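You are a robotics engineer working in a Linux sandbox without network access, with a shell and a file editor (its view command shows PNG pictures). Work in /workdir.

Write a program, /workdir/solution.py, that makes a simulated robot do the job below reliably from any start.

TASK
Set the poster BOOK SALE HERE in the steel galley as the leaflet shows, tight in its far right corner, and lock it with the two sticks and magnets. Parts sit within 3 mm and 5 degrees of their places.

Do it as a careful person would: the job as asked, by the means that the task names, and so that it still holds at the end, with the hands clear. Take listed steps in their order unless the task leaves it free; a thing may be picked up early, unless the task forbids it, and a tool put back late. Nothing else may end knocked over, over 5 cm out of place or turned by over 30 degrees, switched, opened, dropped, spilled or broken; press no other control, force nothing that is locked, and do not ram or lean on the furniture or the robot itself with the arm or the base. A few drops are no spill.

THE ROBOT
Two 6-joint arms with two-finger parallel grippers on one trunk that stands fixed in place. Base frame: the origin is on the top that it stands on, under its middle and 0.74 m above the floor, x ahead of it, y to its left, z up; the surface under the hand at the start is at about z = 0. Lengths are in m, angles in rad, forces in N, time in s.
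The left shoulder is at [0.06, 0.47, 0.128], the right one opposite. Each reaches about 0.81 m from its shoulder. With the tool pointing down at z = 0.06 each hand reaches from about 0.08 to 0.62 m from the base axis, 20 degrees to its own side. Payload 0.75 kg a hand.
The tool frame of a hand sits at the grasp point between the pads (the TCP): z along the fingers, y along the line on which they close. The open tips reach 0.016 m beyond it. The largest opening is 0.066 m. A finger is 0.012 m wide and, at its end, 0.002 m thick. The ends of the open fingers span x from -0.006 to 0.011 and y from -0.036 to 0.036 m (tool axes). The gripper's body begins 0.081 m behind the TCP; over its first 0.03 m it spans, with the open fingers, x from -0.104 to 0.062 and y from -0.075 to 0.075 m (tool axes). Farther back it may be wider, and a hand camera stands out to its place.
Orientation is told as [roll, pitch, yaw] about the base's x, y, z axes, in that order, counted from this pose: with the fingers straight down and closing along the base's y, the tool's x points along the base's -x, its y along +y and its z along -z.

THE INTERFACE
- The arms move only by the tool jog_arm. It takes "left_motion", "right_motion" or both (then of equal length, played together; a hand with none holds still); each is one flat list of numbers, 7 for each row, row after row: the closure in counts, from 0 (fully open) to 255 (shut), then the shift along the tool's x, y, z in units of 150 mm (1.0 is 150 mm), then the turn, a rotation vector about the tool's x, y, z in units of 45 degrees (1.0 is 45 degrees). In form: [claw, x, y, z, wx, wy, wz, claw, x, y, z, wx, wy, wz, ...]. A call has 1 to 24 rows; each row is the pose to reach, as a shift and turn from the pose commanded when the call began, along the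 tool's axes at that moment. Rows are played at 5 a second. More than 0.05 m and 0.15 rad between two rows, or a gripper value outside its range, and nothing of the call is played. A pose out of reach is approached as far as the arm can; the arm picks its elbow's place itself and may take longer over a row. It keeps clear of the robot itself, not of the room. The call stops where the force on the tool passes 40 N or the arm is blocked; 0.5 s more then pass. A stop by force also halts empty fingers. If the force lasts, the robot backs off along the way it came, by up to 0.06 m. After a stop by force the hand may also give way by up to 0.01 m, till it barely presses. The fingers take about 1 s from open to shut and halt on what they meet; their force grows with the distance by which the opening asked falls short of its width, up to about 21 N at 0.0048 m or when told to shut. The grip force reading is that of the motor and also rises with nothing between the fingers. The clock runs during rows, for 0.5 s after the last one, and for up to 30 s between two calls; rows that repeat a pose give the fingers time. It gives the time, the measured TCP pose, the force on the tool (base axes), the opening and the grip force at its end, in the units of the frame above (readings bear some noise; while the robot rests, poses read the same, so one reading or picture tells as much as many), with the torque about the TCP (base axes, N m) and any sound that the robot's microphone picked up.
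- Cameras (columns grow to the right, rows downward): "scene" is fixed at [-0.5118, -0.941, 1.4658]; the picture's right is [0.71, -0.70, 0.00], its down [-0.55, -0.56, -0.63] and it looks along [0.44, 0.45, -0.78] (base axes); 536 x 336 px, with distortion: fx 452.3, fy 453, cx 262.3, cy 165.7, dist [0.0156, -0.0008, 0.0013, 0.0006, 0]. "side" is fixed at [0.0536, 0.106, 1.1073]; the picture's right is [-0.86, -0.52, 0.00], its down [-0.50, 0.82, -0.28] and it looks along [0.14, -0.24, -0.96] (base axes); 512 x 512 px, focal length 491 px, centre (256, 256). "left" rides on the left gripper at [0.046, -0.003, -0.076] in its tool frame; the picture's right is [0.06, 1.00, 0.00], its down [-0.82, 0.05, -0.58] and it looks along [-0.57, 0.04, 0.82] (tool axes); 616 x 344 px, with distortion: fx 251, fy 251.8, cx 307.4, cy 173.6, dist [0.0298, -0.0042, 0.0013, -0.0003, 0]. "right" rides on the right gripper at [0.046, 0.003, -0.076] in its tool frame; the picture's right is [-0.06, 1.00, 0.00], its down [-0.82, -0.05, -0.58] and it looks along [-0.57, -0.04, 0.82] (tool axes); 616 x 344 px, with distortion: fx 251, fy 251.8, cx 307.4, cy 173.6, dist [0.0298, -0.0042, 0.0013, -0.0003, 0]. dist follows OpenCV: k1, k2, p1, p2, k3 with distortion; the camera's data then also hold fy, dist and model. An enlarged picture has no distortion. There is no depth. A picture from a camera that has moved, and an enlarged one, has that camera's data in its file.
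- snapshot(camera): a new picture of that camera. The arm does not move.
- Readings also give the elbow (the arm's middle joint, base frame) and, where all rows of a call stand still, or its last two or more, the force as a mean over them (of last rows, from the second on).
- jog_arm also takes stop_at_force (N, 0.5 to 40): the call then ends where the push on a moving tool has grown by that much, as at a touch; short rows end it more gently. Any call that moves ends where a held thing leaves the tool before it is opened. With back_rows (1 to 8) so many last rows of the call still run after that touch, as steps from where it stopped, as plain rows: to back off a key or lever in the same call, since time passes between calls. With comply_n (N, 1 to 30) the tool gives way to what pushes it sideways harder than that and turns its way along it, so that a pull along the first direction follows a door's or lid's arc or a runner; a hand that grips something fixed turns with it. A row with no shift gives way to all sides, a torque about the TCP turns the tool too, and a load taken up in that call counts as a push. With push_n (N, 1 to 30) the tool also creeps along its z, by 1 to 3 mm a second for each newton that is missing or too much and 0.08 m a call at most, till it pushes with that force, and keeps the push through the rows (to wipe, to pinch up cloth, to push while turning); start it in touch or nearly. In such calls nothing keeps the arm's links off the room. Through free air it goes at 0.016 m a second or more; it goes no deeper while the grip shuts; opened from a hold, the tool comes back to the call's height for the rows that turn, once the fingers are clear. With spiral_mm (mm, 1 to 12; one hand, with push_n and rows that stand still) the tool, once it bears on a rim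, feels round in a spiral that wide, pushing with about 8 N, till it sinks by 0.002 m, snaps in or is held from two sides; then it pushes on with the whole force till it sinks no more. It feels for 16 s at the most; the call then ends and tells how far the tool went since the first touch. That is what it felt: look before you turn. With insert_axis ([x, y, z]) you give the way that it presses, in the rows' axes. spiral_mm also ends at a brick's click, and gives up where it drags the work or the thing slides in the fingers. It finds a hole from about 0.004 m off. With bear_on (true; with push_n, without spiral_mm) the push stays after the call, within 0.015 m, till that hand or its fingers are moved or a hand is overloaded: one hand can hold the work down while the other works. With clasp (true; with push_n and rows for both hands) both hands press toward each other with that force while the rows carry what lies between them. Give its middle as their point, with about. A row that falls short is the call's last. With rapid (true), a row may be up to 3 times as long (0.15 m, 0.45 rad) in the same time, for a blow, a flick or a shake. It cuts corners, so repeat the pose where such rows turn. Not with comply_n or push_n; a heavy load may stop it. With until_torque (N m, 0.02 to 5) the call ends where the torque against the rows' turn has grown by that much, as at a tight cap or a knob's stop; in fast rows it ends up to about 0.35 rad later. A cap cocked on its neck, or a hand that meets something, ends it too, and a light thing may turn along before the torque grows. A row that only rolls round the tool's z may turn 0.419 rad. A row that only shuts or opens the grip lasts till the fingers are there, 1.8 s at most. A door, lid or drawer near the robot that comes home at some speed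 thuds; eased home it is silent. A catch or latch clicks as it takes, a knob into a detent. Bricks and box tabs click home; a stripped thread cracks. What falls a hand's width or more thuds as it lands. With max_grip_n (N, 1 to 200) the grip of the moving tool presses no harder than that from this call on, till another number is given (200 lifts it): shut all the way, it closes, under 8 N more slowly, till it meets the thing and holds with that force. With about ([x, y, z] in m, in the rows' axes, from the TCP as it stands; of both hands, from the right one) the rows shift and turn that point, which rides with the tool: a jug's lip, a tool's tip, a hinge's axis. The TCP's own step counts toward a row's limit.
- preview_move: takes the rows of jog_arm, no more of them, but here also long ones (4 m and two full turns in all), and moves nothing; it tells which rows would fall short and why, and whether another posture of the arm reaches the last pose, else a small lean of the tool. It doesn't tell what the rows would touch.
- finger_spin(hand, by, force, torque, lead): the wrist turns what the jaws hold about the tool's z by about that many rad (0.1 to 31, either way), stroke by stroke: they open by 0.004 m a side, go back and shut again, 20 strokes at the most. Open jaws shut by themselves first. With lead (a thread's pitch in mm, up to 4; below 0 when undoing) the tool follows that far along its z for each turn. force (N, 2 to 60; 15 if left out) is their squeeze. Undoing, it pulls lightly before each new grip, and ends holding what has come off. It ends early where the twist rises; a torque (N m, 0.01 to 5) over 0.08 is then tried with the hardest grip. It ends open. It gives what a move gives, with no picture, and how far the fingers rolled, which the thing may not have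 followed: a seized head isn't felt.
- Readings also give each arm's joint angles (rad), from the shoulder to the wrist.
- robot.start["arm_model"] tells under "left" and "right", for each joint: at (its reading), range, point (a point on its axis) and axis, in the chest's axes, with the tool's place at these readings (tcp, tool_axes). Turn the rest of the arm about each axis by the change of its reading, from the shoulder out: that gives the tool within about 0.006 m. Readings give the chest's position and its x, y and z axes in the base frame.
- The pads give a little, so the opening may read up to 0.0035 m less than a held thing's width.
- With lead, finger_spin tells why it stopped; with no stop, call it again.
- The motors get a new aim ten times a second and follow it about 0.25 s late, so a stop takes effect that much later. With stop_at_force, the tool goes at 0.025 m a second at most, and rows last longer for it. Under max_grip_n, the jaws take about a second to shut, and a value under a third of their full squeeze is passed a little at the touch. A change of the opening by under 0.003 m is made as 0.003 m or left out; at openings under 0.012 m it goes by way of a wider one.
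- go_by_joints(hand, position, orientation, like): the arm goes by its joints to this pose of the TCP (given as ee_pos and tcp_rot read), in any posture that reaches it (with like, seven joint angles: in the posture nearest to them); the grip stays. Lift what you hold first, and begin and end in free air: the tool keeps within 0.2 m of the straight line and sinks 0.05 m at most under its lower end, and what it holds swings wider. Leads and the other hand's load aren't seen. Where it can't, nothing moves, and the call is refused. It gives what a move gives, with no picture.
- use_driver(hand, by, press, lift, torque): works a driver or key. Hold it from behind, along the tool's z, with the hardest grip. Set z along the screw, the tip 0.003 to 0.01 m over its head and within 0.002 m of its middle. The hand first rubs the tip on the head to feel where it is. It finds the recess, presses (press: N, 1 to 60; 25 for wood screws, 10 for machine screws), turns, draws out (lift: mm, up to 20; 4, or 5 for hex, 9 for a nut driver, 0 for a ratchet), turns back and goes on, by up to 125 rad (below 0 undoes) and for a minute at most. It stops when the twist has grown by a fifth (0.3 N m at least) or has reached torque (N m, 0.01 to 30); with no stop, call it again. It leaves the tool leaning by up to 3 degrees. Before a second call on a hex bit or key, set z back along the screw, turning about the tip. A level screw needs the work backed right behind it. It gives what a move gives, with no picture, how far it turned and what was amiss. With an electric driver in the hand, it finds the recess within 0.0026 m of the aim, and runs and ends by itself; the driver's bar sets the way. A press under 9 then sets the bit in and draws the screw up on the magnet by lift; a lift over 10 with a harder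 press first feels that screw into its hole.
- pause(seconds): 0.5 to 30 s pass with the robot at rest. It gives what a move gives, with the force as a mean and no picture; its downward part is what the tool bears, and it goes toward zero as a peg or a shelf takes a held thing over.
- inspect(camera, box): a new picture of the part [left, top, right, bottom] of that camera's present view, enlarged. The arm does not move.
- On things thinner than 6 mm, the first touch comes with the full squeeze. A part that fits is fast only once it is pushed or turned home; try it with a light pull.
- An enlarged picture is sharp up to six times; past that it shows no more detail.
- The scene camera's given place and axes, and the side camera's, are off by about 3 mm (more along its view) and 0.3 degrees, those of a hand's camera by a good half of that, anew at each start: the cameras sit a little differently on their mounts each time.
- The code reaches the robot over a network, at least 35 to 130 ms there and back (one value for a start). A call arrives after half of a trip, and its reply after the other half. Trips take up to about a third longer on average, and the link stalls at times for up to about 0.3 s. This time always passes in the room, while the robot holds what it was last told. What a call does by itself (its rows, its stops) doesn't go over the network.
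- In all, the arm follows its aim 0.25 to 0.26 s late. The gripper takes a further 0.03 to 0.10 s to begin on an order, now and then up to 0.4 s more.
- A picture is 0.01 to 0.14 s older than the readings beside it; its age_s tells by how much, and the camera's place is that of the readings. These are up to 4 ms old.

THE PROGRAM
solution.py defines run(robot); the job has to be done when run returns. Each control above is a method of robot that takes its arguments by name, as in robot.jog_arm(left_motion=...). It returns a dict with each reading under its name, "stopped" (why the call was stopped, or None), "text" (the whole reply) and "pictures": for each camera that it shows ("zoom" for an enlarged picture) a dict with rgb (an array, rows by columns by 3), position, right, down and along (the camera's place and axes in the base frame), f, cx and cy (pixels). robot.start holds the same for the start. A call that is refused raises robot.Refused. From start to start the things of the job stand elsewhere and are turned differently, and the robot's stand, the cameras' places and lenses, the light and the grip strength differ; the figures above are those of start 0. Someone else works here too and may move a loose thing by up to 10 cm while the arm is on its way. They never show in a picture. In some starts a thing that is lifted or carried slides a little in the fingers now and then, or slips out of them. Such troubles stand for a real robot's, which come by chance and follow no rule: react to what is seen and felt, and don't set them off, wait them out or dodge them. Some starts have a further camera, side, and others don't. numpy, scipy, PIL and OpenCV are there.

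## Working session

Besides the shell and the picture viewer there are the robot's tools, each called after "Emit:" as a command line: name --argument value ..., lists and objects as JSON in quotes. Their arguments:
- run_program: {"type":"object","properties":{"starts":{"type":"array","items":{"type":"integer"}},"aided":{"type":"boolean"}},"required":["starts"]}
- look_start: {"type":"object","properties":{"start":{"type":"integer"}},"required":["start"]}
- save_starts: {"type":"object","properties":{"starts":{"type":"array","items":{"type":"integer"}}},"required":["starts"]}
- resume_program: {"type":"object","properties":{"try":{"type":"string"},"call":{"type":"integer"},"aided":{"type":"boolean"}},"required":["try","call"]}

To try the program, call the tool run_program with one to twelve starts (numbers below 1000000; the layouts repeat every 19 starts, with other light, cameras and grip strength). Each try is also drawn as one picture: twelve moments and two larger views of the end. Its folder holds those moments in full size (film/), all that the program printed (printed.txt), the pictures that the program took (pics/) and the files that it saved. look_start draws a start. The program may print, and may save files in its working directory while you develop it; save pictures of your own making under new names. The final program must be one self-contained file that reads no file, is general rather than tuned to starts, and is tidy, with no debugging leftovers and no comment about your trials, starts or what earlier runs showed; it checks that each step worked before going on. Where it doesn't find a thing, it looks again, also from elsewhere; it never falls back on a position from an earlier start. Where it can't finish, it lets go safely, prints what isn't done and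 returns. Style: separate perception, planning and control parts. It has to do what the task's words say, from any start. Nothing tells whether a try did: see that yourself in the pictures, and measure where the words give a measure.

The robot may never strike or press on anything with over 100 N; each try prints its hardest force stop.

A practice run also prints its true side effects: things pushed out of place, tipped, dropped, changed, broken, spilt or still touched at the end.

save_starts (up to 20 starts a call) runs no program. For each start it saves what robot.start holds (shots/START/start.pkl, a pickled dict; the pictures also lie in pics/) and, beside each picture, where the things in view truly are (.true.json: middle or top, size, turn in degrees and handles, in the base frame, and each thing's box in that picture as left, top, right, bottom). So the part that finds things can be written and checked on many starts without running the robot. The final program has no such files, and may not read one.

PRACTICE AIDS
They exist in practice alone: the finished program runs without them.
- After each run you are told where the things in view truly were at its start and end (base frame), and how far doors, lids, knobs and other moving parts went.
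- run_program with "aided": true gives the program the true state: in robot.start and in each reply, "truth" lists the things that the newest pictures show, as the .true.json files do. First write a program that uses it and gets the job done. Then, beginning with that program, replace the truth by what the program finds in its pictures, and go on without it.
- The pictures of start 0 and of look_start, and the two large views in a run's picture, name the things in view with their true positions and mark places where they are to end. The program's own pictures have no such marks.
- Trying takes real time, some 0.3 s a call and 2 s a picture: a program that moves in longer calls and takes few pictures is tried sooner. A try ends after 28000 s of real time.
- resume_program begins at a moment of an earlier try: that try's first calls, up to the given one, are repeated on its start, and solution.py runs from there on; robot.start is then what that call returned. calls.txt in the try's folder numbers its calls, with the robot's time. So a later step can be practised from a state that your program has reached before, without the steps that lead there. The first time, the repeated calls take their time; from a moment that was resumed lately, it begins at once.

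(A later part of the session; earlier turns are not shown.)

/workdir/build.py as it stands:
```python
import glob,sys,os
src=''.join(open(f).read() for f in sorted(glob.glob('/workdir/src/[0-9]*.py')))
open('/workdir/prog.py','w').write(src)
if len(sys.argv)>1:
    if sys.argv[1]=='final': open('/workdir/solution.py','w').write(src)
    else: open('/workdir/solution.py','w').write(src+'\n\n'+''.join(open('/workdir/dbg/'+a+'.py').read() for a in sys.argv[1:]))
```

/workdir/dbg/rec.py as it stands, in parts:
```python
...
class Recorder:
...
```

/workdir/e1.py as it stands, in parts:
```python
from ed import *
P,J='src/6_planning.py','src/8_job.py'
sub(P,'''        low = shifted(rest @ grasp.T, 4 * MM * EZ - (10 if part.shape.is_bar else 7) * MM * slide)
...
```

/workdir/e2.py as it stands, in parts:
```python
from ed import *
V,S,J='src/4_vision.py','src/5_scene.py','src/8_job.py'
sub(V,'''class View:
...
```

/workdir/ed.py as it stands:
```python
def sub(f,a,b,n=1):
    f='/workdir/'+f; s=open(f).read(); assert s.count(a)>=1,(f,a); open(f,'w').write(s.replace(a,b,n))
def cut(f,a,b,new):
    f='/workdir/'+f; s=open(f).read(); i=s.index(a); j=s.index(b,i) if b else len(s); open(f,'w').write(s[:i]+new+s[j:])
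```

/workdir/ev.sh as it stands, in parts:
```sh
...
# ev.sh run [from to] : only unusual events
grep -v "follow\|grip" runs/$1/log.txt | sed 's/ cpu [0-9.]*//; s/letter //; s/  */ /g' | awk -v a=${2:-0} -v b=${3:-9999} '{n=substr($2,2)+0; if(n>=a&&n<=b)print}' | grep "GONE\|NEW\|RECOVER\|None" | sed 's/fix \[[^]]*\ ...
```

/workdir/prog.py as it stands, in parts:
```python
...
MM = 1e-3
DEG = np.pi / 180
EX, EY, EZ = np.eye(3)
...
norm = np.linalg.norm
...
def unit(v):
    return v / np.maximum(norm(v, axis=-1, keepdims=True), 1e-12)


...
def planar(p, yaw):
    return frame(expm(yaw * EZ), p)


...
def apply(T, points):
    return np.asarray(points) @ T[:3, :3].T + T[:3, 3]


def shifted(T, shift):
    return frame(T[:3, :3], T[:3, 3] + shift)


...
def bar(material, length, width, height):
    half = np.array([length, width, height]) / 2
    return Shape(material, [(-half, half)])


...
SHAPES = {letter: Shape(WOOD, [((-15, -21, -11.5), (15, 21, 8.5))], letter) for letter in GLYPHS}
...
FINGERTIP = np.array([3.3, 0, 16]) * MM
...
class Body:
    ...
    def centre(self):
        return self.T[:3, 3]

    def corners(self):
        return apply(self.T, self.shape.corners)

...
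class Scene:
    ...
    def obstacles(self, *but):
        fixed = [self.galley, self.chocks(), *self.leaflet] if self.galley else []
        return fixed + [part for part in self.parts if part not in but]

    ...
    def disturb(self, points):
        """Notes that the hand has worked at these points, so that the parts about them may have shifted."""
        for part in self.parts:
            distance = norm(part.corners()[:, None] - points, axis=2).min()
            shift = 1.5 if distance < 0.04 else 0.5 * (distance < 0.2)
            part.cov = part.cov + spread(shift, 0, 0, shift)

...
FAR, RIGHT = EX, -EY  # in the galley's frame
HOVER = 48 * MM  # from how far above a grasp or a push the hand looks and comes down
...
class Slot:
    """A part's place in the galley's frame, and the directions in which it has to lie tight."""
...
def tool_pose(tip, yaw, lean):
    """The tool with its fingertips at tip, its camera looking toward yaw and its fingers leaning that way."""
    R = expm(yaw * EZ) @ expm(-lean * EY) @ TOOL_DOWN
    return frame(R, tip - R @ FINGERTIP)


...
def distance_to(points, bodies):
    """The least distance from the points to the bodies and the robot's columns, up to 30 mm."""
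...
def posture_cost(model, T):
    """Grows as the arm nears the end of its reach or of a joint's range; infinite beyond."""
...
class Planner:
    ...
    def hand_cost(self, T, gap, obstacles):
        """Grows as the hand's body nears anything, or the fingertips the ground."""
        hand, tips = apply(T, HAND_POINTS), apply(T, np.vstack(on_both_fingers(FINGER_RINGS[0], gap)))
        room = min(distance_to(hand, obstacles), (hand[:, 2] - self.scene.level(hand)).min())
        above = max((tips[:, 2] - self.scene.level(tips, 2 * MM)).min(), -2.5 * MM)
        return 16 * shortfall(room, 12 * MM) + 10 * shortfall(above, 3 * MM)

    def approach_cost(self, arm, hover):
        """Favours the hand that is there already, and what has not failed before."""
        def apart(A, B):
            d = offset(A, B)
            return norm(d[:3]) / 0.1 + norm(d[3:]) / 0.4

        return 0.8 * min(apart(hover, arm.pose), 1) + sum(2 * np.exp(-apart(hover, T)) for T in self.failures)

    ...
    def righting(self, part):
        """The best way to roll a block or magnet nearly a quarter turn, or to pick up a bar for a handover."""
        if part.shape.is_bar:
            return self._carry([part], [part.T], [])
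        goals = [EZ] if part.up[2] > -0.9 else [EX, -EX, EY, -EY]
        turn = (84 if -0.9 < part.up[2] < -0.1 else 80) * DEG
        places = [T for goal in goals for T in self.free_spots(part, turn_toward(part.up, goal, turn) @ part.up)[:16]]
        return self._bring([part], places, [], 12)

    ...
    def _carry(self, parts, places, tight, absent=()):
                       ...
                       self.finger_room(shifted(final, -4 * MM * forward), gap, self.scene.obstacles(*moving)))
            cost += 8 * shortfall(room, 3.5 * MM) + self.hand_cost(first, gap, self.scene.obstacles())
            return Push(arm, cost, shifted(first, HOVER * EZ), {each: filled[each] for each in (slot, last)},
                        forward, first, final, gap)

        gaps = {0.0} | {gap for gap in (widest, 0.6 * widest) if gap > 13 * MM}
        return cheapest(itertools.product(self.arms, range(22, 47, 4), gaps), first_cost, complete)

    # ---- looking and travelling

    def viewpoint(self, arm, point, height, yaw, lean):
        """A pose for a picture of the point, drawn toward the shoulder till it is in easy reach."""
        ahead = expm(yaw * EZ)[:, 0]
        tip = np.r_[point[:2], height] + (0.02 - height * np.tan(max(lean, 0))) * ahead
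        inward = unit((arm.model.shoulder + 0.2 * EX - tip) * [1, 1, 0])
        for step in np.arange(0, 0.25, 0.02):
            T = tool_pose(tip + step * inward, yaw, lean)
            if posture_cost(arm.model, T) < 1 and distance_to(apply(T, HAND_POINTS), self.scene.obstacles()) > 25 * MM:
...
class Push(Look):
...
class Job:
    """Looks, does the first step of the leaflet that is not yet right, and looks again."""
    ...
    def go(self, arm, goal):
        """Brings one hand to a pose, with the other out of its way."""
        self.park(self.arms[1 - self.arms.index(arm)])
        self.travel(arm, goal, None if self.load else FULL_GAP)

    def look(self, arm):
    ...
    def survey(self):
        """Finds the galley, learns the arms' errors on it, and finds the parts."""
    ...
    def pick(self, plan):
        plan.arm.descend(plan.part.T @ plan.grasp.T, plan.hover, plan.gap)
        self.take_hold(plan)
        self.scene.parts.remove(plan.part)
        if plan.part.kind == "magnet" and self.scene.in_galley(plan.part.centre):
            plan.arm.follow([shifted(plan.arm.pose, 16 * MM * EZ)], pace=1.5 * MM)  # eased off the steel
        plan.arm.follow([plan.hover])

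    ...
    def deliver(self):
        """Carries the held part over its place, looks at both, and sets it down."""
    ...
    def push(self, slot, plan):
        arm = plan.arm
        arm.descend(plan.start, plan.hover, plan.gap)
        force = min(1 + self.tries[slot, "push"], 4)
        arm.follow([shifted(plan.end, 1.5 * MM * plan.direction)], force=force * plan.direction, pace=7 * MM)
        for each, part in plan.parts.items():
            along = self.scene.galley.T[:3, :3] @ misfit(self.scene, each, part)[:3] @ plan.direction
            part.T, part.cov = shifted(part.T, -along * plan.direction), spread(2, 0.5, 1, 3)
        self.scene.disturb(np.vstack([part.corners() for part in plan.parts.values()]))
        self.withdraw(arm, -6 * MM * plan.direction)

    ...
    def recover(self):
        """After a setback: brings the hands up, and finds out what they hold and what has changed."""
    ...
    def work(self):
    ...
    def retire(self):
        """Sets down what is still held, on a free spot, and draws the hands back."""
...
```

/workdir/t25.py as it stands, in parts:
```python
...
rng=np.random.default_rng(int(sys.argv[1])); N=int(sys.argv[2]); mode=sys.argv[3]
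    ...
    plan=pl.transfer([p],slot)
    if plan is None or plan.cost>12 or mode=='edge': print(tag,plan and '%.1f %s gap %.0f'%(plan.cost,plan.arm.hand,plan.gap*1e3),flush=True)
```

View /workdir/runs/020_start96/film.png

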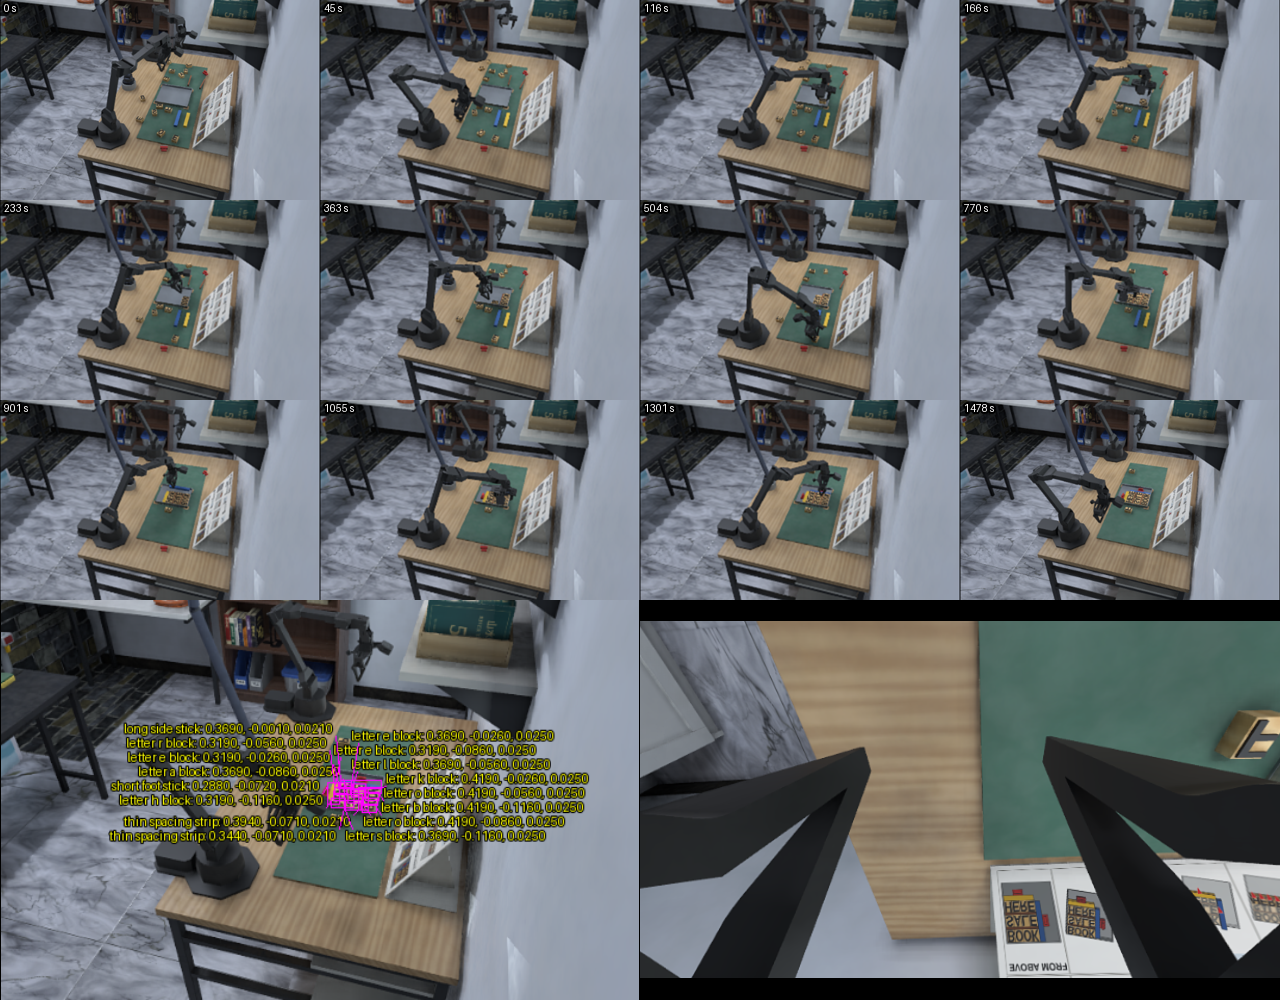

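```bash
cd /workdir; cp -r src old/src_ctx10a; python - <<'E'
from ed import *
sub('src/6_planning.py','''            return self._carry([part], [part.T], [])
''','''            return self._carry([part], [part.T], []) or self.drag(part)
''')
sub('src/6_planning.py','''    # ---- looking and travelling
''','''    def drag(self, bar):
        """The best way to draw a lying bar away from the board's edge, with the fingertips on top of it."""
        away = unit(np.cross(bar.T[:3, 0], EZ))
        away *= np.sign(away @ (bar.centre - self.scene.board.centre))
        tip = np.r_[bar.centre[:2], bar.corners()[:, 2].max() - 2 * MM] + 2 * MM * away
        gap, plans = 40 * MM, []
        for arm, side, lean in itertools.product(self.arms, (1, -1), range(-28, 29, 7)):
            first = tool_pose(tip, np.arctan2(side * away[1], side * away[0]), lean * DEG)
            final = shifted(first, 25 * MM * away)
            cost = (lean / 28) ** 2 + self.approach_cost(arm, shifted(first, HOVER * EZ))
            for T in (first, final):
                cost += posture_cost(arm.model, shifted(T, HOVER * EZ)) + self.hand_cost(T, gap, self.scene.obstacles())
            plans.append(Push(arm, cost, shifted(first, HOVER * EZ), {}, away, first, final, gap))
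        return min((plan for plan in plans if plan.cost < 60), key=lambda plan: plan.cost, default=None)

    # ---- looking and travelling
''')
sub('src/8_job.py','''        self.scene.disturb(np.vstack([part.corners() for part in plan.parts.values()]))
''','''        self.scene.disturb(np.vstack([apply(plan.end, FINGERTIP), *(part.corners() for part in plan.parts.values())]))
''')
E
cat > dbg/edge.py <<'E'
# experiment: topple a strip over the board's edge, then set it against the far wall
import random as _rnd
def run(robot):
    global REC
    REC=Recorder(robot); job=Job(REC); rng=_rnd.Random(_os.getcwd()); sc=job.scene
    def tr(tag):
        t=REC.r.snapshot(camera='scene')['truth']; t=t['things'] if isinstance(t,dict) else t
        print(tag,*['%s y%.0f t%.0f;'%(x['centre'],x['yaw'],x['tilt']) for x in t if 'strip' in x['name']])
    try:
        job.recover(); job.survey()
        strips=[p for p in sc.parts if p.kind=='strip']; lo,hi=sc.board.corners()[:,0].min(),sc.board.corners()[:,0].max()
        spots=[]
        for x in (hi+rng.uniform(1,3)*MM,lo-rng.uniform(1,3)*MM):
            for y in np.arange(-.25,.36,.02):
                T=planar((x,y,.017),np.pi/2+rng.uniform(-1,1)*DEG)
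                if distance_to(apply(T,SHAPES['strip'].core),sc.obstacles(strips[0]))>.029: spots.append(T)
        for k in range(3):
            plan=job.planner._carry(strips[:1],spots,[]); job.go(plan.arm,plan.hover); job.look(plan.arm)
            if strips[0] not in sc.parts: strips=[p for p in sc.parts if p.kind=='strip']
        plan=job.planner._carry(strips[:1],spots,[]); job.pick(plan); job.deliver(); tr('toppled')
        part=plan.part; P=plan.place[:3,3]
        job.slots=[Slot('strip','strip',planar(np.array([-4,60,8])*MM,np.pi/2),(FAR,RIGHT))]
        other=[p.centre for p in sc.parts if p.kind=='strip' and norm(p.centre-P)>.05]
        loose=job.loose; job.loose=lambda kind:[p for p in loose(kind) if all(norm(p.centre-c)>.02 for c in other)]
        job.work(); print('done')
    except Exception: print(_tb.format_exc()[-700:])
    job.retire()
E
python build.py rec full edge; awk 'length>120' prog.py; python t25.py 0 12 edge 2>&1 | tail -3; sed -i "s/'%.1f %s gap %.0f'%(plan.cost,plan.arm.hand,plan.gap\*1e3)/'%s %.1f %s gap %.0f'%(type(plan).__name__,plan.cost,plan.arm.hand,plan.gap*1e3)/" t25.py;  python t25.py 0 12 edge | sort | paste - -; python build.py rec full edge
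```

```text
g8 stand y0.41 14.9 left gap 32
g5 lying y0.31 0.8 left gap 40
g6 lying y0.33 0.8 left gap 40
g0 stand y0.37 Transfer 14.9 left gap 32	g10 lying y0.14 Transfer 16.6 left gap 22
g10 lying y0.40 Transfer 15.8 left gap 22	g10 stand y0.09 Transfer 15.4 left gap 14
g3 lying y0.30 Push 0.8 left gap 40	g5 lying y0.18 Push 1.1 left gap 40
g5 lying y0.31 Push 0.8 left gap 40	g5 stand y0.29 Transfer 14.9 left gap 32
g6 lying y0.33 Push 0.8 left gap 40	g8 stand y0.12 Transfer 4.8 left gap 15
g8 stand y0.41 Transfer 14.9 left gap 32	g9 lying y0.29 Transfer 15.8 left gap 22
```

Emit:
run_program --starts '[1,6,10,14,18]' --aided true

```text
start 1: the program ran to its end; ended at 98 s after 61 calls; force stops 0; side effects: none; picture: runs/021_start1/film.png
truly, at the start (base frame, m): letter b block middle [0.137, -0.113, 0.012], turned 33.0 degrees; letter o block middle [0.166, 0.276, 0.012], turned 139.0 degrees; letter o block middle [0.339, -0.396, 0.021], turned -25.0 degrees; letter k block middle [0.199, 0.375, 0.018], turned 41.0 degrees; thin spacing strip middle [0.405, 0.165, 0.017], turned -90.0 degrees; letter s block middle [0.256, -0.238, 0.021], turned 22.0 degrees; letter a block middle [0.336, 0.212, 0.021], turned 45.0 degrees; letter l block middle [0.365, 0.36, 0.021], turned -50.0 degrees; letter e block middle [0.238, 0.135, 0.021], turned 75.0 degrees; thin spacing strip middle [0.5, 0.151, 0.017], turned -99.0 degrees; letter h block middle [0.357, 0.273, 0.021], turned 7.0 degrees; letter e block middle [0.186, -0.317, 0.016], turned -107.0 degrees; letter r block middle [0.271, -0.171, 0.021], turned 103.0 degrees; letter e block middle [0.427, -0.416, 0.021], turned 171.0 degrees; long side stick middle [0.405, -0.245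, 0.017], turned -90.0 degrees; short foot stick middle [0.46, -0.245, 0.017], turned -90.0 degrees
truly, at the end (base frame, m): letter b block middle [0.137, -0.113, 0.012], turned 33.0 degrees; letter o block middle [0.166, 0.276, 0.012], turned 139.0 degrees; letter o block middle [0.339, -0.396, 0.021], turned -25.0 degrees; letter k block middle [0.199, 0.375, 0.018], turned 41.0 degrees; thin spacing strip middle [0.405, 0.165, 0.017], turned -90.0 degrees; letter s block middle [0.256, -0.238, 0.021], turned 22.0 degrees; letter a block middle [0.336, 0.212, 0.021], turned 45.0 degrees; letter l block middle [0.365, 0.36, 0.021], turned -50.0 degrees; letter e block middle [0.238, 0.135, 0.021], turned 75.0 degrees; thin spacing strip middle [0.5, 0.151, 0.017], turned -99.0 degrees; letter h block middle [0.357, 0.273, 0.021], turned 7.0 degrees; letter e block middle [0.186, -0.317, 0.016], turned -107.0 degrees; letter r block middle [0.271, -0.171, 0.021], turned 103.0 degrees; letter e block middle [0.427, -0.416, 0.021], turned 171.0 degrees; long side stick middle [0.405, -0.245, 0.017], turned -90.0 degrees; short foot stick middle [0.46, -0.245, 0.017], turned -90.0 degrees
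Traceback (most recent call last):
  File "solution.py", line 2526, in run
    plan=job.planner._carry(strips[:1],spots,[]); job.go(plan.arm,plan.hover); job.look(plan.arm)
                                                         ^^^^^^^^
AttributeError: 'NoneType' object has no attribute 'arm'

start 6: the program ran to its end; ended at 275 s after 150 calls; force stops 0; side effects: none; picture: runs/021_start6/film.png
truly, at the start (base frame, m): letter b block middle [0.279, -0.43, 0.021], turned -35.0 degrees; letter o block middle [0.212, 0.175, 0.021], turned 12.0 degrees; letter o block middle [0.344, -0.405, 0.021], turned -26.0 degrees; letter k block middle [0.174, 0.384, 0.012], turned -65.0 degrees; thin spacing strip middle [0.355, 0.171, 0.017], turned 25.0 degrees; letter s block middle [0.236, -0.245, 0.021], turned 115.0 degrees; letter a block middle [0.304, 0.38, 0.021], turned 8.0 degrees; letter l block middle [0.385, 0.282, 0.021], turned -58.0 degrees; letter e block middle [0.173, 0.06, 0.012], turned -125.0 degrees; thin spacing strip middle [0.5, 0.11, 0.017], turned -5.0 degrees; letter h block middle [0.506, 0.163, 0.021], turned 110.0 degrees; letter e block middle [0.212, -0.382, 0.021], turned -176.0 degrees; letter r block middle [0.172, -0.25, 0.012], turned -116.0 degrees; letter e block middle [0.326, -0.277, 0.021], turned 84.0 degrees; long side stick middle [0.405, -0.245, 0.017], turned -90.0 degrees; short foot stick middle [0.453, -0.268, 0.017], turned 96.0 degrees
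truly, at the end (base frame, m): letter b block middle [0.279, -0.43, 0.021], turned -35.0 degrees; letter o block middle [0.212, 0.175, 0.021], turned 12.0 degrees; letter o block middle [0.344, -0.405, 0.021], turned -26.0 degrees; letter k block middle [0.174, 0.384, 0.012], turned -65.0 degrees; thin spacing strip middle [0.435, -0.071, 0.021], turned -90.0 degrees; letter s block middle [0.236, -0.245, 0.021], turned 115.0 degrees; letter a block middle [0.304, 0.38, 0.021], turned 8.0 degrees; letter l block middle [0.385, 0.282, 0.021], turned -58.0 degrees; letter e block middle [0.173, 0.06, 0.012], turned -125.0 degrees; thin spacing strip middle [0.5, 0.11, 0.017], turned -5.0 degrees; letter h block middle [0.506, 0.163, 0.021], turned 110.0 degrees; letter e block middle [0.212, -0.382, 0.021], turned -176.0 degrees; letter r block middle [0.172, -0.25, 0.012], turned -116.0 degrees; letter e block middle [0.326, -0.277, 0.021], turned 84.0 degrees; long side stick middle [0.405, -0.245, 0.017], turned -90.0 degrees; short foot stick middle [0.453, -0.268, 0.017], turned 96.0 degrees
toppled [0.522, 0.273, 0.004] y92 t90; [0.5, 0.11, 0.017] y-5 t0;
done

start 10: the program ran to its end; ended at 103 s after 61 calls; force stops 0; side effects: none; picture: runs/021_start10/film.png
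truly, at the start (base frame, m): letter b block middle [0.116, -0.2, 0.012], turned 69.0 degrees; letter o block middle [0.233, 0.185, 0.021], turned 48.0 degrees; letter o block middle [0.32, -0.289, 0.021], turned -158.0 degrees; letter k block middle [0.174, 0.33, 0.012], turned 46.0 degrees; thin spacing strip middle [0.427, 0.347, 0.017], turned 19.0 degrees; letter s block middle [0.241, -0.257, 0.021], turned 172.0 degrees; letter a block middle [0.3, 0.354, 0.021], turned -85.0 degrees; letter l block middle [0.348, 0.133, 0.021], turned -65.0 degrees; letter e block middle [0.171, 0.091, 0.012], turned 98.0 degrees; thin spacing strip middle [0.448, 0.213, 0.017], turned -149.0 degrees; letter h block middle [0.487, 0.123, 0.021], turned 7.0 degrees; letter e block middle [0.222, -0.446, 0.021], turned 19.0 degrees; letter r block middle [0.198, -0.191, 0.018], turned 56.0 degrees; letter e block middle [0.284, -0.451, 0.021], turned 17.0 degrees; long side stick middle [0.405, -0.245, 0.017], turned -90.0 degrees; short foot stick middle [0.447, -0.312, 0.017], turned 86.0 degrees
truly, at the end (base frame, m): letter b block middle [0.116, -0.2, 0.012], turned 69.0 degrees; letter o block middle [0.233, 0.185, 0.021], turned 48.0 degrees; letter o block middle [0.32, -0.289, 0.021], turned -158.0 degrees; letter k block middle [0.174, 0.33, 0.012], turned 46.0 degrees; thin spacing strip middle [0.427, 0.347, 0.017], turned 19.0 degrees; letter s block middle [0.241, -0.257, 0.021], turned 172.0 degrees; letter a block middle [0.3, 0.354, 0.021], turned -85.0 degrees; letter l block middle [0.348, 0.133, 0.021], turned -65.0 degrees; letter e block middle [0.171, 0.091, 0.012], turned 98.0 degrees; thin spacing strip middle [0.448, 0.213, 0.017], turned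 -149.0 degrees; letter h block middle [0.487, 0.123, 0.021], turned 7.0 degrees; letter e block middle [0.222, -0.446, 0.021], turned 19.0 degrees; letter r block middle [0.198, -0.191, 0.018], turned 56.0 degrees; letter e block middle [0.284, -0.451, 0.021], turned 17.0 degrees; long side stick middle [0.405, -0.245, 0.017], turned -90.0 degrees; short foot stick middle [0.447, -0.312, 0.017], turned 86.0 degrees
Traceback (most recent call last):
  File "solution.py", line 2526, in run
    plan=job.planner._carry(strips[:1],spots,[]); job.go(plan.arm,plan.hover); job.look(plan.arm)
                                                         ^^^^^^^^
AttributeError: 'NoneType' object has no attribute 'arm'

start 14: the program ran to its end; ended at 295 s after 173 calls; force stops 0; side effects: none; picture: runs/021_start14/film.png
truly, at the start (base frame, m): letter b block middle [0.199, -0.431, 0.018], turned -83.0 degrees; letter o block middle [0.227, 0.363, 0.021], turned 102.0 degrees; letter o block middle [0.444, -0.45, 0.021], turned 113.0 degrees; letter k block middle [0.169, 0.224, 0.012], turned 90.0 degrees; thin spacing strip middle [0.405, 0.165, 0.017], turned -90.0 degrees; letter s block middle [0.255, -0.197, 0.021], turned 165.0 degrees; letter a block middle [0.453, 0.233, 0.021], turned 1.0 degrees; letter l block middle [0.337, 0.206, 0.021], turned 161.0 degrees; letter e block middle [0.2, 0.142, 0.017], turned -2.0 degrees; thin spacing strip middle [0.48, 0.123, 0.017], turned -23.0 degrees; letter h block middle [0.337, 0.104, 0.021], turned 100.0 degrees; letter e block middle [0.191, -0.349, 0.017], turned 45.0 degrees; letter r block middle [0.176, -0.286, 0.012], turned -54.0 degrees; letter e block middle [0.299, -0.26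, 0.021], turned -143.0 degrees; long side stick middle [0.405, -0.245, 0.017], turned -90.0 degrees; short foot stick middle [0.46, -0.245, 0.017], turned -90.0 degrees
truly, at the end (base frame, m): letter b block middle [0.199, -0.431, 0.018], turned -83.0 degrees; letter o block middle [0.227, 0.363, 0.021], turned 102.0 degrees; letter o block middle [0.444, -0.45, 0.021], turned 113.0 degrees; letter k block middle [0.169, 0.224, 0.012], turned 90.0 degrees; thin spacing strip middle [0.435, -0.071, 0.021], turned -90.0 degrees; letter s block middle [0.255, -0.197, 0.021], turned 165.0 degrees; letter a block middle [0.453, 0.233, 0.021], turned 1.0 degrees; letter l block middle [0.337, 0.206, 0.021], turned 161.0 degrees; letter e block middle [0.2, 0.142, 0.017], turned -2.0 degrees; thin spacing strip middle [0.48, 0.123, 0.017], turned -23.0 degrees; letter h block middle [0.337, 0.104, 0.021], turned 100.0 degrees; letter e block middle [0.191, -0.349, 0.017], turned 45.0 degrees; letter r block middle [0.176, -0.286, 0.012], turned -54.0 degrees; letter e block middle [0.299, -0.26, 0.021], turned -143.0 degrees; long side stick middle [0.405, -0.245, 0.017], turned -90.0 degrees; short foot stick middle [0.46, -0.245, 0.017], turned -90.0 degrees
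toppled [0.518, 0.238, 0.004] y-90 t90; [0.48, 0.123, 0.017] y-23 t0;
done

start 18: the program ran to its end; ended at 293 s after 179 calls; force stops 0; side effects: none; picture: runs/021_start18/film.png
truly, at the start (base frame, m): letter b block middle [0.168, -0.315, 0.012], turned -111.0 degrees; letter o block middle [0.277, 0.348, 0.021], turned -8.0 degrees; letter o block middle [0.358, -0.267, 0.021], turned 107.0 degrees; letter k block middle [0.056, 0.092, 0.012], turned 118.0 degrees; thin spacing strip middle [0.405, 0.165, 0.017], turned -90.0 degrees; letter s block middle [0.192, -0.235, 0.012], turned -6.0 degrees; letter a block middle [0.488, 0.001, 0.021], turned 139.0 degrees; letter l block middle [0.495, 0.293, 0.021], turned -162.0 degrees; letter e block middle [0.182, 0.02, 0.012], turned 146.0 degrees; thin spacing strip middle [0.499, 0.155, 0.017], turned 62.0 degrees; letter h block middle [0.333, 0.121, 0.021], turned -86.0 degrees; letter e block middle [0.132, -0.08, 0.012], turned 50.0 degrees; letter r block middle [0.255, -0.191, 0.021], turned -88.0 degrees; letter e block middle [0.395, -0.365, 0.021], turned 37.0 degrees; long side stick middle [0.405, -0.245, 0.017], turned -90.0 degrees; short foot stick middle [0.48, -0.339, 0.017], turned -69.0 degrees
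truly, at the end (base frame, m): letter b block middle [0.168, -0.315, 0.012], turned -111.0 degrees; letter o block middle [0.277, 0.348, 0.021], turned -8.0 degrees; letter o block middle [0.358, -0.267, 0.021], turned 107.0 degrees; letter k block middle [0.056, 0.092, 0.012], turned 118.0 degrees; thin spacing strip middle [0.435, -0.071, 0.021], turned 90.0 degrees; letter s block middle [0.192, -0.235, 0.012], turned -6.0 degrees; letter a block middle [0.488, 0.001, 0.021], turned 139.0 degrees; letter l block middle [0.495, 0.293, 0.021], turned -162.0 degrees; letter e block middle [0.182, 0.02, 0.012], turned 146.0 degrees; thin spacing strip middle [0.499, 0.155, 0.017], turned 62.0 degrees; letter h block middle [0.333, 0.121, 0.021], turned -86.0 degrees; letter e block middle [0.132, -0.08, 0.012], turned 50.0 degrees; letter r block middle [0.255, -0.191, 0.021], turned -88.0 degrees; letter e block middle [0.395, -0.365, 0.021], turned 37.0 degrees; long side stick middle [0.405, -0.245, 0.017], turned -90.0 degrees; short foot stick middle [0.48, -0.339, 0.017], turned -69.0 degrees
toppled [0.199, 0.348, 0.004] y-92 t90; [0.499, 0.155, 0.017] y62 t0;
Setback: the grasp missed
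done
```

```bash
cd /workdir; for s in 6 14 18; do echo == $s; grep -A40 "RECOVER" runs/021_start$s/log.txt | grep -v "^--" | awk '/RECOVER/{c++} c>=2' | grep " plan \|GONE\|NEW\|RECOVER\| F gap\|grip 0" | sed 's/fix \[[^]]*\] [0-9.]* //; s/cpu [0-9.]*//; s/  */ /g' | cut -c1-170 | head -14; done
```

```text
== 6
[80 p33 t134] RECOVER None
[80 p33 t134] plan strip PUSH left cost 0.8 [ 1. 0. -0.] gap 40 lean 0 [] 
[83 p34 t144] plan strip PUSH left cost 0.1 [ 1. 0. -0.] gap 40 lean 0 [] 
[89 p34 t155] follow l [25.8 1. -2.1] to [551.3 271.6 6.1] miss [2. 2. 1.1] rot 0.5 F gap 40.5
[92 p35 t158] plan strip RELAY left cost 15.8 strip(524 270 4 y91 t90 s0.64 b1.4) w 16 gap 22 lean -0 
[95 p36 t169] plan strip RELAY left cost 15.1 strip(525 271 4 y91 t90 s0.79 b2.9) w 16 gap 22 lean -0 
[98 p36 t174] grip 0 -> 14.9
[109 p38 t196] grip 0 -> 6.9
[117 p39 t214] follow r [-0.4 -0.3 -4.7] to [279.9 -56.5 20.3] miss [ 0.3 -0.4 1. ] rot 0.1 F gap 6.7
[147 p46 t267] RECOVER None
== 14
[80 p33 t128] RECOVER None
[80 p33 t128] plan strip PUSH left cost 0.9 [ 1. -0. 0.] gap 40 lean 7 [] 
[82 p34 t133] plan strip PUSH left cost 0.1 [ 1. -0. 0.] gap 40 lean 7 [] 
[85 p34 t139] follow l [26.4 0.5 -1.2] to [552. 230.5 6.9] miss [1.3 0.5 1.7] rot 0.4 F gap 40.7
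[88 p35 t143] plan strip PUSH left cost 0.3 [ 1. -0. 0.] gap 40 lean 7 [] 
[94 p35 t153] follow l [25.3 -0.2 -1.5] to [551.6 230.3 6. ] miss [ 3.6 -1. 3.8] rot 0.7 F gap 40.7
[97 p36 t157] plan strip PUSH left cost 0.3 [ 1. -0. 0.] gap 40 lean 7 [] 
[103 p36 t167] follow l [25.8 0.2 -1.5] to [553.3 230.7 6. ] miss [3.4 1.1 3.1] rot 0.6 F gap 40.7
[106 p37 t170] plan strip PUSH left cost 0.3 [ 1. -0. 0.] gap 40 lean 7 [] 
[113 p37 t182] follow l [25.7 -0.2 -2.1] to [556.4 230.2 5.3] miss [ 3.5 -1.1 2.2] rot 0.7 F gap 40.7
[170 p49 t288] RECOVER None
== 18
[79 p33 t124] RECOVER None
[79 p33 t124] plan strip RELAY left cost 0.2 strip(204 347 14 y84 t92 s0.70 b3.2) w 16 gap 40 lean 0 
[82 p33 t130] grip 0 -> 0.0
[83 p33 t131] RECOVER 'the grasp missed'
[86 p34 t134] plan strip PUSH left cost 0.9 [-1. 0. -0.] gap 40 lean 7 [] 
[88 p35 t138] plan strip PUSH left cost 0.1 [-1. 0. -0.] gap 40 lean 7 [] 
[94 p35 t148] follow l [-26.6 1.2 -2.5] to [172.6 349.9 6. ] miss [-0.9 -0.5 -0.5] rot 0.4 F gap 40.0
[97 p36 t152] plan strip PUSH left cost 0.3 [-1. 0. -0.] gap 40 lean 7 [] 
[103 p36 t162] follow l [-27.2 1.4 -2.1] to [171.3 349.8 6. ] miss [-1. 0.9 -1.3] rot 0.2 F gap 40.0
[106 p37 t165] plan strip PUSH left cost 0.3 [-1. 0. -0.] gap 40 lean 7 [] 
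[112 p37 t174] follow l [-27.2 0.9 -2.2] to [169.6 349.8 6. ] miss [-0.9 -0.9 -0.7] rot 0.2 F gap 40.0
[117 p38 t179] plan strip RELAY left cost 17.0 strip(196 349 4 y89 t90 s0.88 b3.2) w 16 gap 22 lean -0 
[121 p39 t184] plan strip RELAY left cost 16.3 strip(195 348 4 y89 t90 s0.98 b3.2) w 16 gap 22 lean -0 
[176 p49 t286] RECOVER 'the grasp missed'
```

```bash
cd /workdir; python - <<'E'
from ed import *
sub('src/6_planning.py','''            plans.append(Push(arm, cost, shifted(first, HOVER * EZ), {}, away, first, final, gap))
''','''            pressed = shifted(final, -7 * MM * EZ)  # the soft arm turns this into a light pressure
            plans.append(Push(arm, cost, shifted(first, HOVER * EZ), {}, away, first, pressed, gap))
''')
sub('src/6_planning.py','''bar.corners()[:, 2].max() - 2 * MM] + 2 * MM * away
''','''bar.corners()[:, 2].max() - 2.5 * MM]
''')
E
python build.py rec full edge; awk 'length>120' prog.py
```

```text
(no output)
```

Emit:
run_program --starts '[6,14,18]' --aided true

```text
start 6: the program ran to its end; ended at 338 s after 193 calls; force stops 0; side effects: none; picture: runs/022_start6/film.png
truly, at the start (base frame, m): letter b block middle [0.279, -0.43, 0.021], turned -35.0 degrees; letter o block middle [0.212, 0.175, 0.021], turned 12.0 degrees; letter o block middle [0.344, -0.405, 0.021], turned -26.0 degrees; letter k block middle [0.174, 0.384, 0.012], turned -65.0 degrees; thin spacing strip middle [0.355, 0.171, 0.017], turned 25.0 degrees; letter s block middle [0.236, -0.245, 0.021], turned 115.0 degrees; letter a block middle [0.304, 0.38, 0.021], turned 8.0 degrees; letter l block middle [0.385, 0.282, 0.021], turned -58.0 degrees; letter e block middle [0.173, 0.06, 0.012], turned -125.0 degrees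; thin spacing strip middle [0.5, 0.11, 0.017], turned -5.0 degrees; letter h block middle [0.506, 0.163, 0.021], turned 110.0 degrees; letter e block middle [0.212, -0.382, 0.021], turned -176.0 degrees; letter r block middle [0.172, -0.25, 0.012], turned -116.0 degrees; letter e block middle [0.326, -0.277, 0.021], turned 84.0 degrees; long side stick middle [0.405, -0.245, 0.017], turned -90.0 degrees; short foot stick middle [0.453, -0.268, 0.017], turned 96.0 degrees
truly, at the end (base frame, m): letter b block middle [0.279, -0.43, 0.021], turned -35.0 degrees; letter o block middle [0.212, 0.175, 0.021], turned 12.0 degrees; letter o block middle [0.344, -0.405, 0.021], turned -26.0 degrees; letter k block middle [0.174, 0.384, 0.012], turned -65.0 degrees; thin spacing strip middle [0.435, -0.071, 0.021], turned -90.0 degrees; letter s block middle [0.236, -0.245, 0.021], turned 115.0 degrees; letter a block middle [0.304, 0.38, 0.021], turned 8.0 degrees; letter l block middle [0.385, 0.282, 0.021], turned -58.0 degrees; letter e block middle [0.173, 0.06, 0.012], turned -125.0 degrees; thin spacing strip middle [0.5, 0.11, 0.017], turned -5.0 degrees; letter h block middle [0.506, 0.163, 0.021], turned 110.0 degrees; letter e block middle [0.212, -0.382, 0.021], turned -176.0 degrees; letter r block middle [0.172, -0.25, 0.012], turned -116.0 degrees; letter e block middle [0.326, -0.277, 0.021], turned 84.0 degrees; long side stick middle [0.405, -0.245, 0.017], turned -90.0 degrees; short foot stick middle [0.453, -0.268, 0.017], turned 96.0 degrees
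toppled [0.52, 0.272, 0.004] y89 t90; [0.5, 0.11, 0.017] y-5 t0;
Setback: the grasp missed
Setback: the grasp missed
Setback: the grasp missed
done

start 14: the program ran to its end; ended at 248 s after 138 calls; force stops 0; side effects: none; picture: runs/022_start14/film.png
truly, at the start (base frame, m): letter b block middle [0.199, -0.431, 0.018], turned -83.0 degrees; letter o block middle [0.227, 0.363, 0.021], turned 102.0 degrees; letter o block middle [0.444, -0.45, 0.021], turned 113.0 degrees; letter k block middle [0.169, 0.224, 0.012], turned 90.0 degrees; thin spacing strip middle [0.405, 0.165, 0.017], turned -90.0 degrees; letter s block middle [0.255, -0.197, 0.021], turned 165.0 degrees; letter a block middle [0.453, 0.233, 0.021], turned 1.0 degrees; letter l block middle [0.337, 0.206, 0.021], turned 161.0 degrees; letter e block middle [0.2, 0.142, 0.017], turned -2.0 degrees; thin spacing strip middle [0.48, 0.123, 0.017], turned -23.0 degrees; letter h block middle [0.337, 0.104, 0.021], turned 100.0 degrees; letter e block middle [0.191, -0.349, 0.017], turned 45.0 degrees; letter r block middle [0.176, -0.286, 0.012], turned -54.0 degrees; letter e block middle [0.299, -0.26, 0.021], turned -143.0 degrees; long side stick middle [0.405, -0.245, 0.017], turned -90.0 degrees; short foot stick middle [0.46, -0.245, 0.017], turned -90.0 degrees
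truly, at the end (base frame, m): letter b block middle [0.199, -0.431, 0.018], turned -83.0 degrees; letter o block middle [0.227, 0.363, 0.021], turned 102.0 degrees; letter o block middle [0.444, -0.45, 0.021], turned 113.0 degrees; letter k block middle [0.169, 0.224, 0.012], turned 90.0 degrees; thin spacing strip middle [0.435, -0.071, 0.021], turned 90.0 degrees; letter s block middle [0.255, -0.197, 0.021], turned 165.0 degrees; letter a block middle [0.453, 0.233, 0.021], turned 1.0 degrees; letter l block middle [0.337, 0.206, 0.021], turned 161.0 degrees; letter e block middle [0.2, 0.142, 0.017], turned -2.0 degrees; thin spacing strip middle [0.48, 0.123, 0.017], turned -23.0 degrees; letter h block middle [0.337, 0.104, 0.021], turned 100.0 degrees; letter e block middle [0.191, -0.349, 0.017], turned 45.0 degrees; letter r block middle [0.176, -0.286, 0.012], turned -54.0 degrees; letter e block middle [0.299, -0.26, 0.021], turned -143.0 degrees; long side stick middle [0.405, -0.245, 0.017], turned -90.0 degrees; short foot stick middle [0.46, -0.245, 0.017], turned -90.0 degrees
toppled [0.519, 0.238, 0.008] y-89 t0; [0.48, 0.123, 0.017] y-23 t0;
done

start 18: the program ran to its end; ended at 603 s after 389 calls; force stops 28, the hardest at 52 N; side effects: none; picture: runs/022_start18/film.png
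truly, at the start (base frame, m): letter b block middle [0.168, -0.315, 0.012], turned -111.0 degrees; letter o block middle [0.277, 0.348, 0.021], turned -8.0 degrees; letter o block middle [0.358, -0.267, 0.021], turned 107.0 degrees; letter k block middle [0.056, 0.092, 0.012], turned 118.0 degrees; thin spacing strip middle [0.405, 0.165, 0.017], turned -90.0 degrees; letter s block middle [0.192, -0.235, 0.012], turned -6.0 degrees; letter a block middle [0.488, 0.001, 0.021], turned 139.0 degrees; letter l block middle [0.495, 0.293, 0.021], turned -162.0 degrees; letter e block middle [0.182, 0.02, 0.012], turned 146.0 degrees; thin spacing strip middle [0.499, 0.155, 0.017], turned 62.0 degrees; letter h block middle [0.333, 0.121, 0.021], turned -86.0 degrees; letter e block middle [0.132, -0.08, 0.012], turned 50.0 degrees; letter r block middle [0.255, -0.191, 0.021], turned -88.0 degrees; letter e block middle [0.395, -0.365, 0.021], turned 37.0 degrees; long side stick middle [0.405, -0.245, 0.017], turned -90.0 degrees; short foot stick middle [0.48, -0.339, 0.017], turned -69.0 degrees
truly, at the end (base frame, m): letter b block middle [0.168, -0.315, 0.012], turned -111.0 degrees; letter o block middle [0.277, 0.348, 0.021], turned -8.0 degrees; letter o block middle [0.358, -0.267, 0.021], turned 107.0 degrees; letter k block middle [0.056, 0.092, 0.012], turned 118.0 degrees; thin spacing strip middle [0.197, 0.345, 0.004], turned -91.0 degrees; letter s block middle [0.192, -0.235, 0.012], turned -6.0 degrees; letter a block middle [0.488, 0.001, 0.021], turned 139.0 degrees; letter l block middle [0.495, 0.293, 0.021], turned -163.0 degrees; letter e block middle [0.182, 0.02, 0.012], turned 146.0 degrees; thin spacing strip middle [0.499, 0.155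, 0.017], turned 62.0 degrees; letter h block middle [0.333, 0.121, 0.021], turned -86.0 degrees; letter e block middle [0.132, -0.08, 0.012], turned 50.0 degrees; letter r block middle [0.255, -0.191, 0.021], turned -88.0 degrees; letter e block middle [0.395, -0.365, 0.021], turned 37.0 degrees; long side stick middle [0.405, -0.245, 0.017], turned -90.0 degrees; short foot stick middle [0.48, -0.339, 0.017], turned -69.0 degrees
anded pose is now the measured one
Setback: stopped in row 5 (left hand): the force on the tool passed its limit at 40 N (the readings are from after the stop); the commanded pose is now the measured one
Setback: stopped in row 3 (left hand): the force on the tool passed its limit at 41 N (the readings are from after the stop); the commanded pose is now the measured one
Setback: stopped in row 3 (left hand): the force on the tool passed its limit at 40 N (the readings are from after the stop); the commanded pose is now the measured one
Setback: stopped in row 3 (left hand): the force on the tool passed its limit at 47 N (the readings are from after the stop); the commanded pose is now the measured one
Setback: stopped in row 3 (left hand): the force on the tool passed its limit at 46 N (the readings are from after the stop); the commanded pose is now the measured one
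Setback: stopped in row 5 (left hand): the force on the tool passed its limit at 40 N (the readings are from after the stop); the commanded pose is now the measured one
Setback: stopped in row 7 (left hand): the force on the tool passed its limit at 49 N (the readings are from after the stop); the commanded pose is now the measured one
Setback: stopped in row 7 (left hand): the force on the tool passed its limit at 45 N (the readings are from after the stop); the commanded pose is now the measured one
Setback: stopped in row 5 (left hand): the force on the tool passed its limit at 43 N (the readings are from after the stop); the commanded pose is now the measured one
Setback: stopped in row 5 (left hand): the force on the tool passed its limit at 40 N (the readings are from after the stop); the commanded pose is now the measured one
Setback: stopped in row 8 (left hand): the force on the tool passed its limit at 45 N (the readings are from after the stop); the commanded pose is now the measured one
Setback: stopped in row 5 (left hand): the force on the tool passed its limit at 40 N (the readings are from after the stop); the commanded pose is now the measured one
Traceback (most recent call last):
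  File "solution.py", line 2534, in run
    job.work(); print('done')
    ~~~~~~~~^^
  File "solution.py", line 2397, in work
    if self.step():
       ~~~~~~~~~^^
  File "solution.py", line 2503, in step
    try: return _step(s)
                ~~~~~^^^
  File "solution.py", line 2326, in step
    raise Stuck(f"no way was found to set {slot.name}")
<run_path>.Stuck: no way was found to set strip
```

```bash
cd /workdir; for s in 6 14 18; do echo == $s; awk '/RECOVER/{c++} c>=2' runs/022_start$s/log.txt | grep " plan \|GONE\|NEW\|RECOVER\| F gap\|grip 0" | sed 's/fix \[[^]]*\] [0-9.]* //; s/cpu [0-9.]*//; s/  */ /g' | cut -c1-150 | head -9; done
```

```text
== 6
[79 p33 t132] RECOVER None
[79 p33 t132] plan strip RELAY left cost 0.8 strip(519 271 15 y81 t91 s0.74 b3.0) w 16 gap 40 lean 0 
[82 p34 t139] plan strip RELAY left cost 0.1 strip(519 271 15 y79 t90 s0.84 b3.0) w 16 gap 40 lean 0 
[85 p34 t145] grip 0 -> 0.0
[86 p34 t146] RECOVER 'the grasp missed'
[89 p35 t149] plan strip RELAY left cost 1.8 strip(519 270 14 y79 t90 s0.90 b3.0) w 16 gap 40 lean 0 
[92 p35 t155] grip 0 -> 0.0
[93 p35 t156] RECOVER 'the grasp missed'
[96 p36 t160] plan strip RELAY left cost 2.8 strip(519 271 14 y80 t90 s0.90 b3.0) w 16 gap 40 lean 0 
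== 14
[80 p33 t128] RECOVER None
[80 p33 t128] plan strip PUSH left cost 34.5 [ 1. -0. 0.] gap 40 lean 7 [] 
[84 p34 t133] plan strip RELAY left cost 19.5 strip(525 230 8 y90 t0 s0.70 b2.1) w 8 gap 32 lean -0 
[89 p35 t148] plan strip RELAY left cost 18.1 strip(525 230 8 y90 t0 s0.81 b2.1) w 8 gap 32 lean -0 
[93 p35 t159] grip 0 -> 6.8
[101 p36 t175] follow l [ 0.3 -0.1 -5.9] to [189.8 -5.4 7.1] miss [-0.3 -0.1 0.9] rot 0.1 F gap 6.8
[105 p37 t180] plan strip FETCH right cost 0.9 strip(191 -31 8 y-90 t0 s0.93 b2.1) w 8 gap 32 lean 7 
[108 p38 t190] plan strip FETCH right cost 0.2 strip(191 -30 8 y-90 t0 s0.92 b2.1) w 8 gap 32 lean 7 
[112 p38 t196] grip 0 -> 6.8
== 18
[79 p33 t126] RECOVER None
[79 p33 t126] plan strip RELAY left cost 0.2 strip(204 348 13 y85 t89 s0.63 b3.2) w 16 gap 40 lean 0 
[82 p33 t131] grip 0 -> 0.0
[83 p33 t132] RECOVER 'the grasp missed'
[86 p34 t136] plan strip RELAY left cost 34.1 strip(202 348 8 y87 t90 s0.91 b3.2) w 16 gap 40 lean -0 
[89 p34 t141] RECOVER "something is in the hand's way"
[92 p35 t145] plan strip PUSH left cost 0.9 [-1. 0.1 -0. ] gap 40 lean 7 [] 
[94 p36 t149] plan strip PUSH left cost 0.2 [-1. 0.1 -0. ] gap 40 lean 7 [] 
[100 p36 t159] RECOVER 'stopped in row 7 (left hand): the force on the tool passed its limit at 40 N (the readings are from after the stop); the comma
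```

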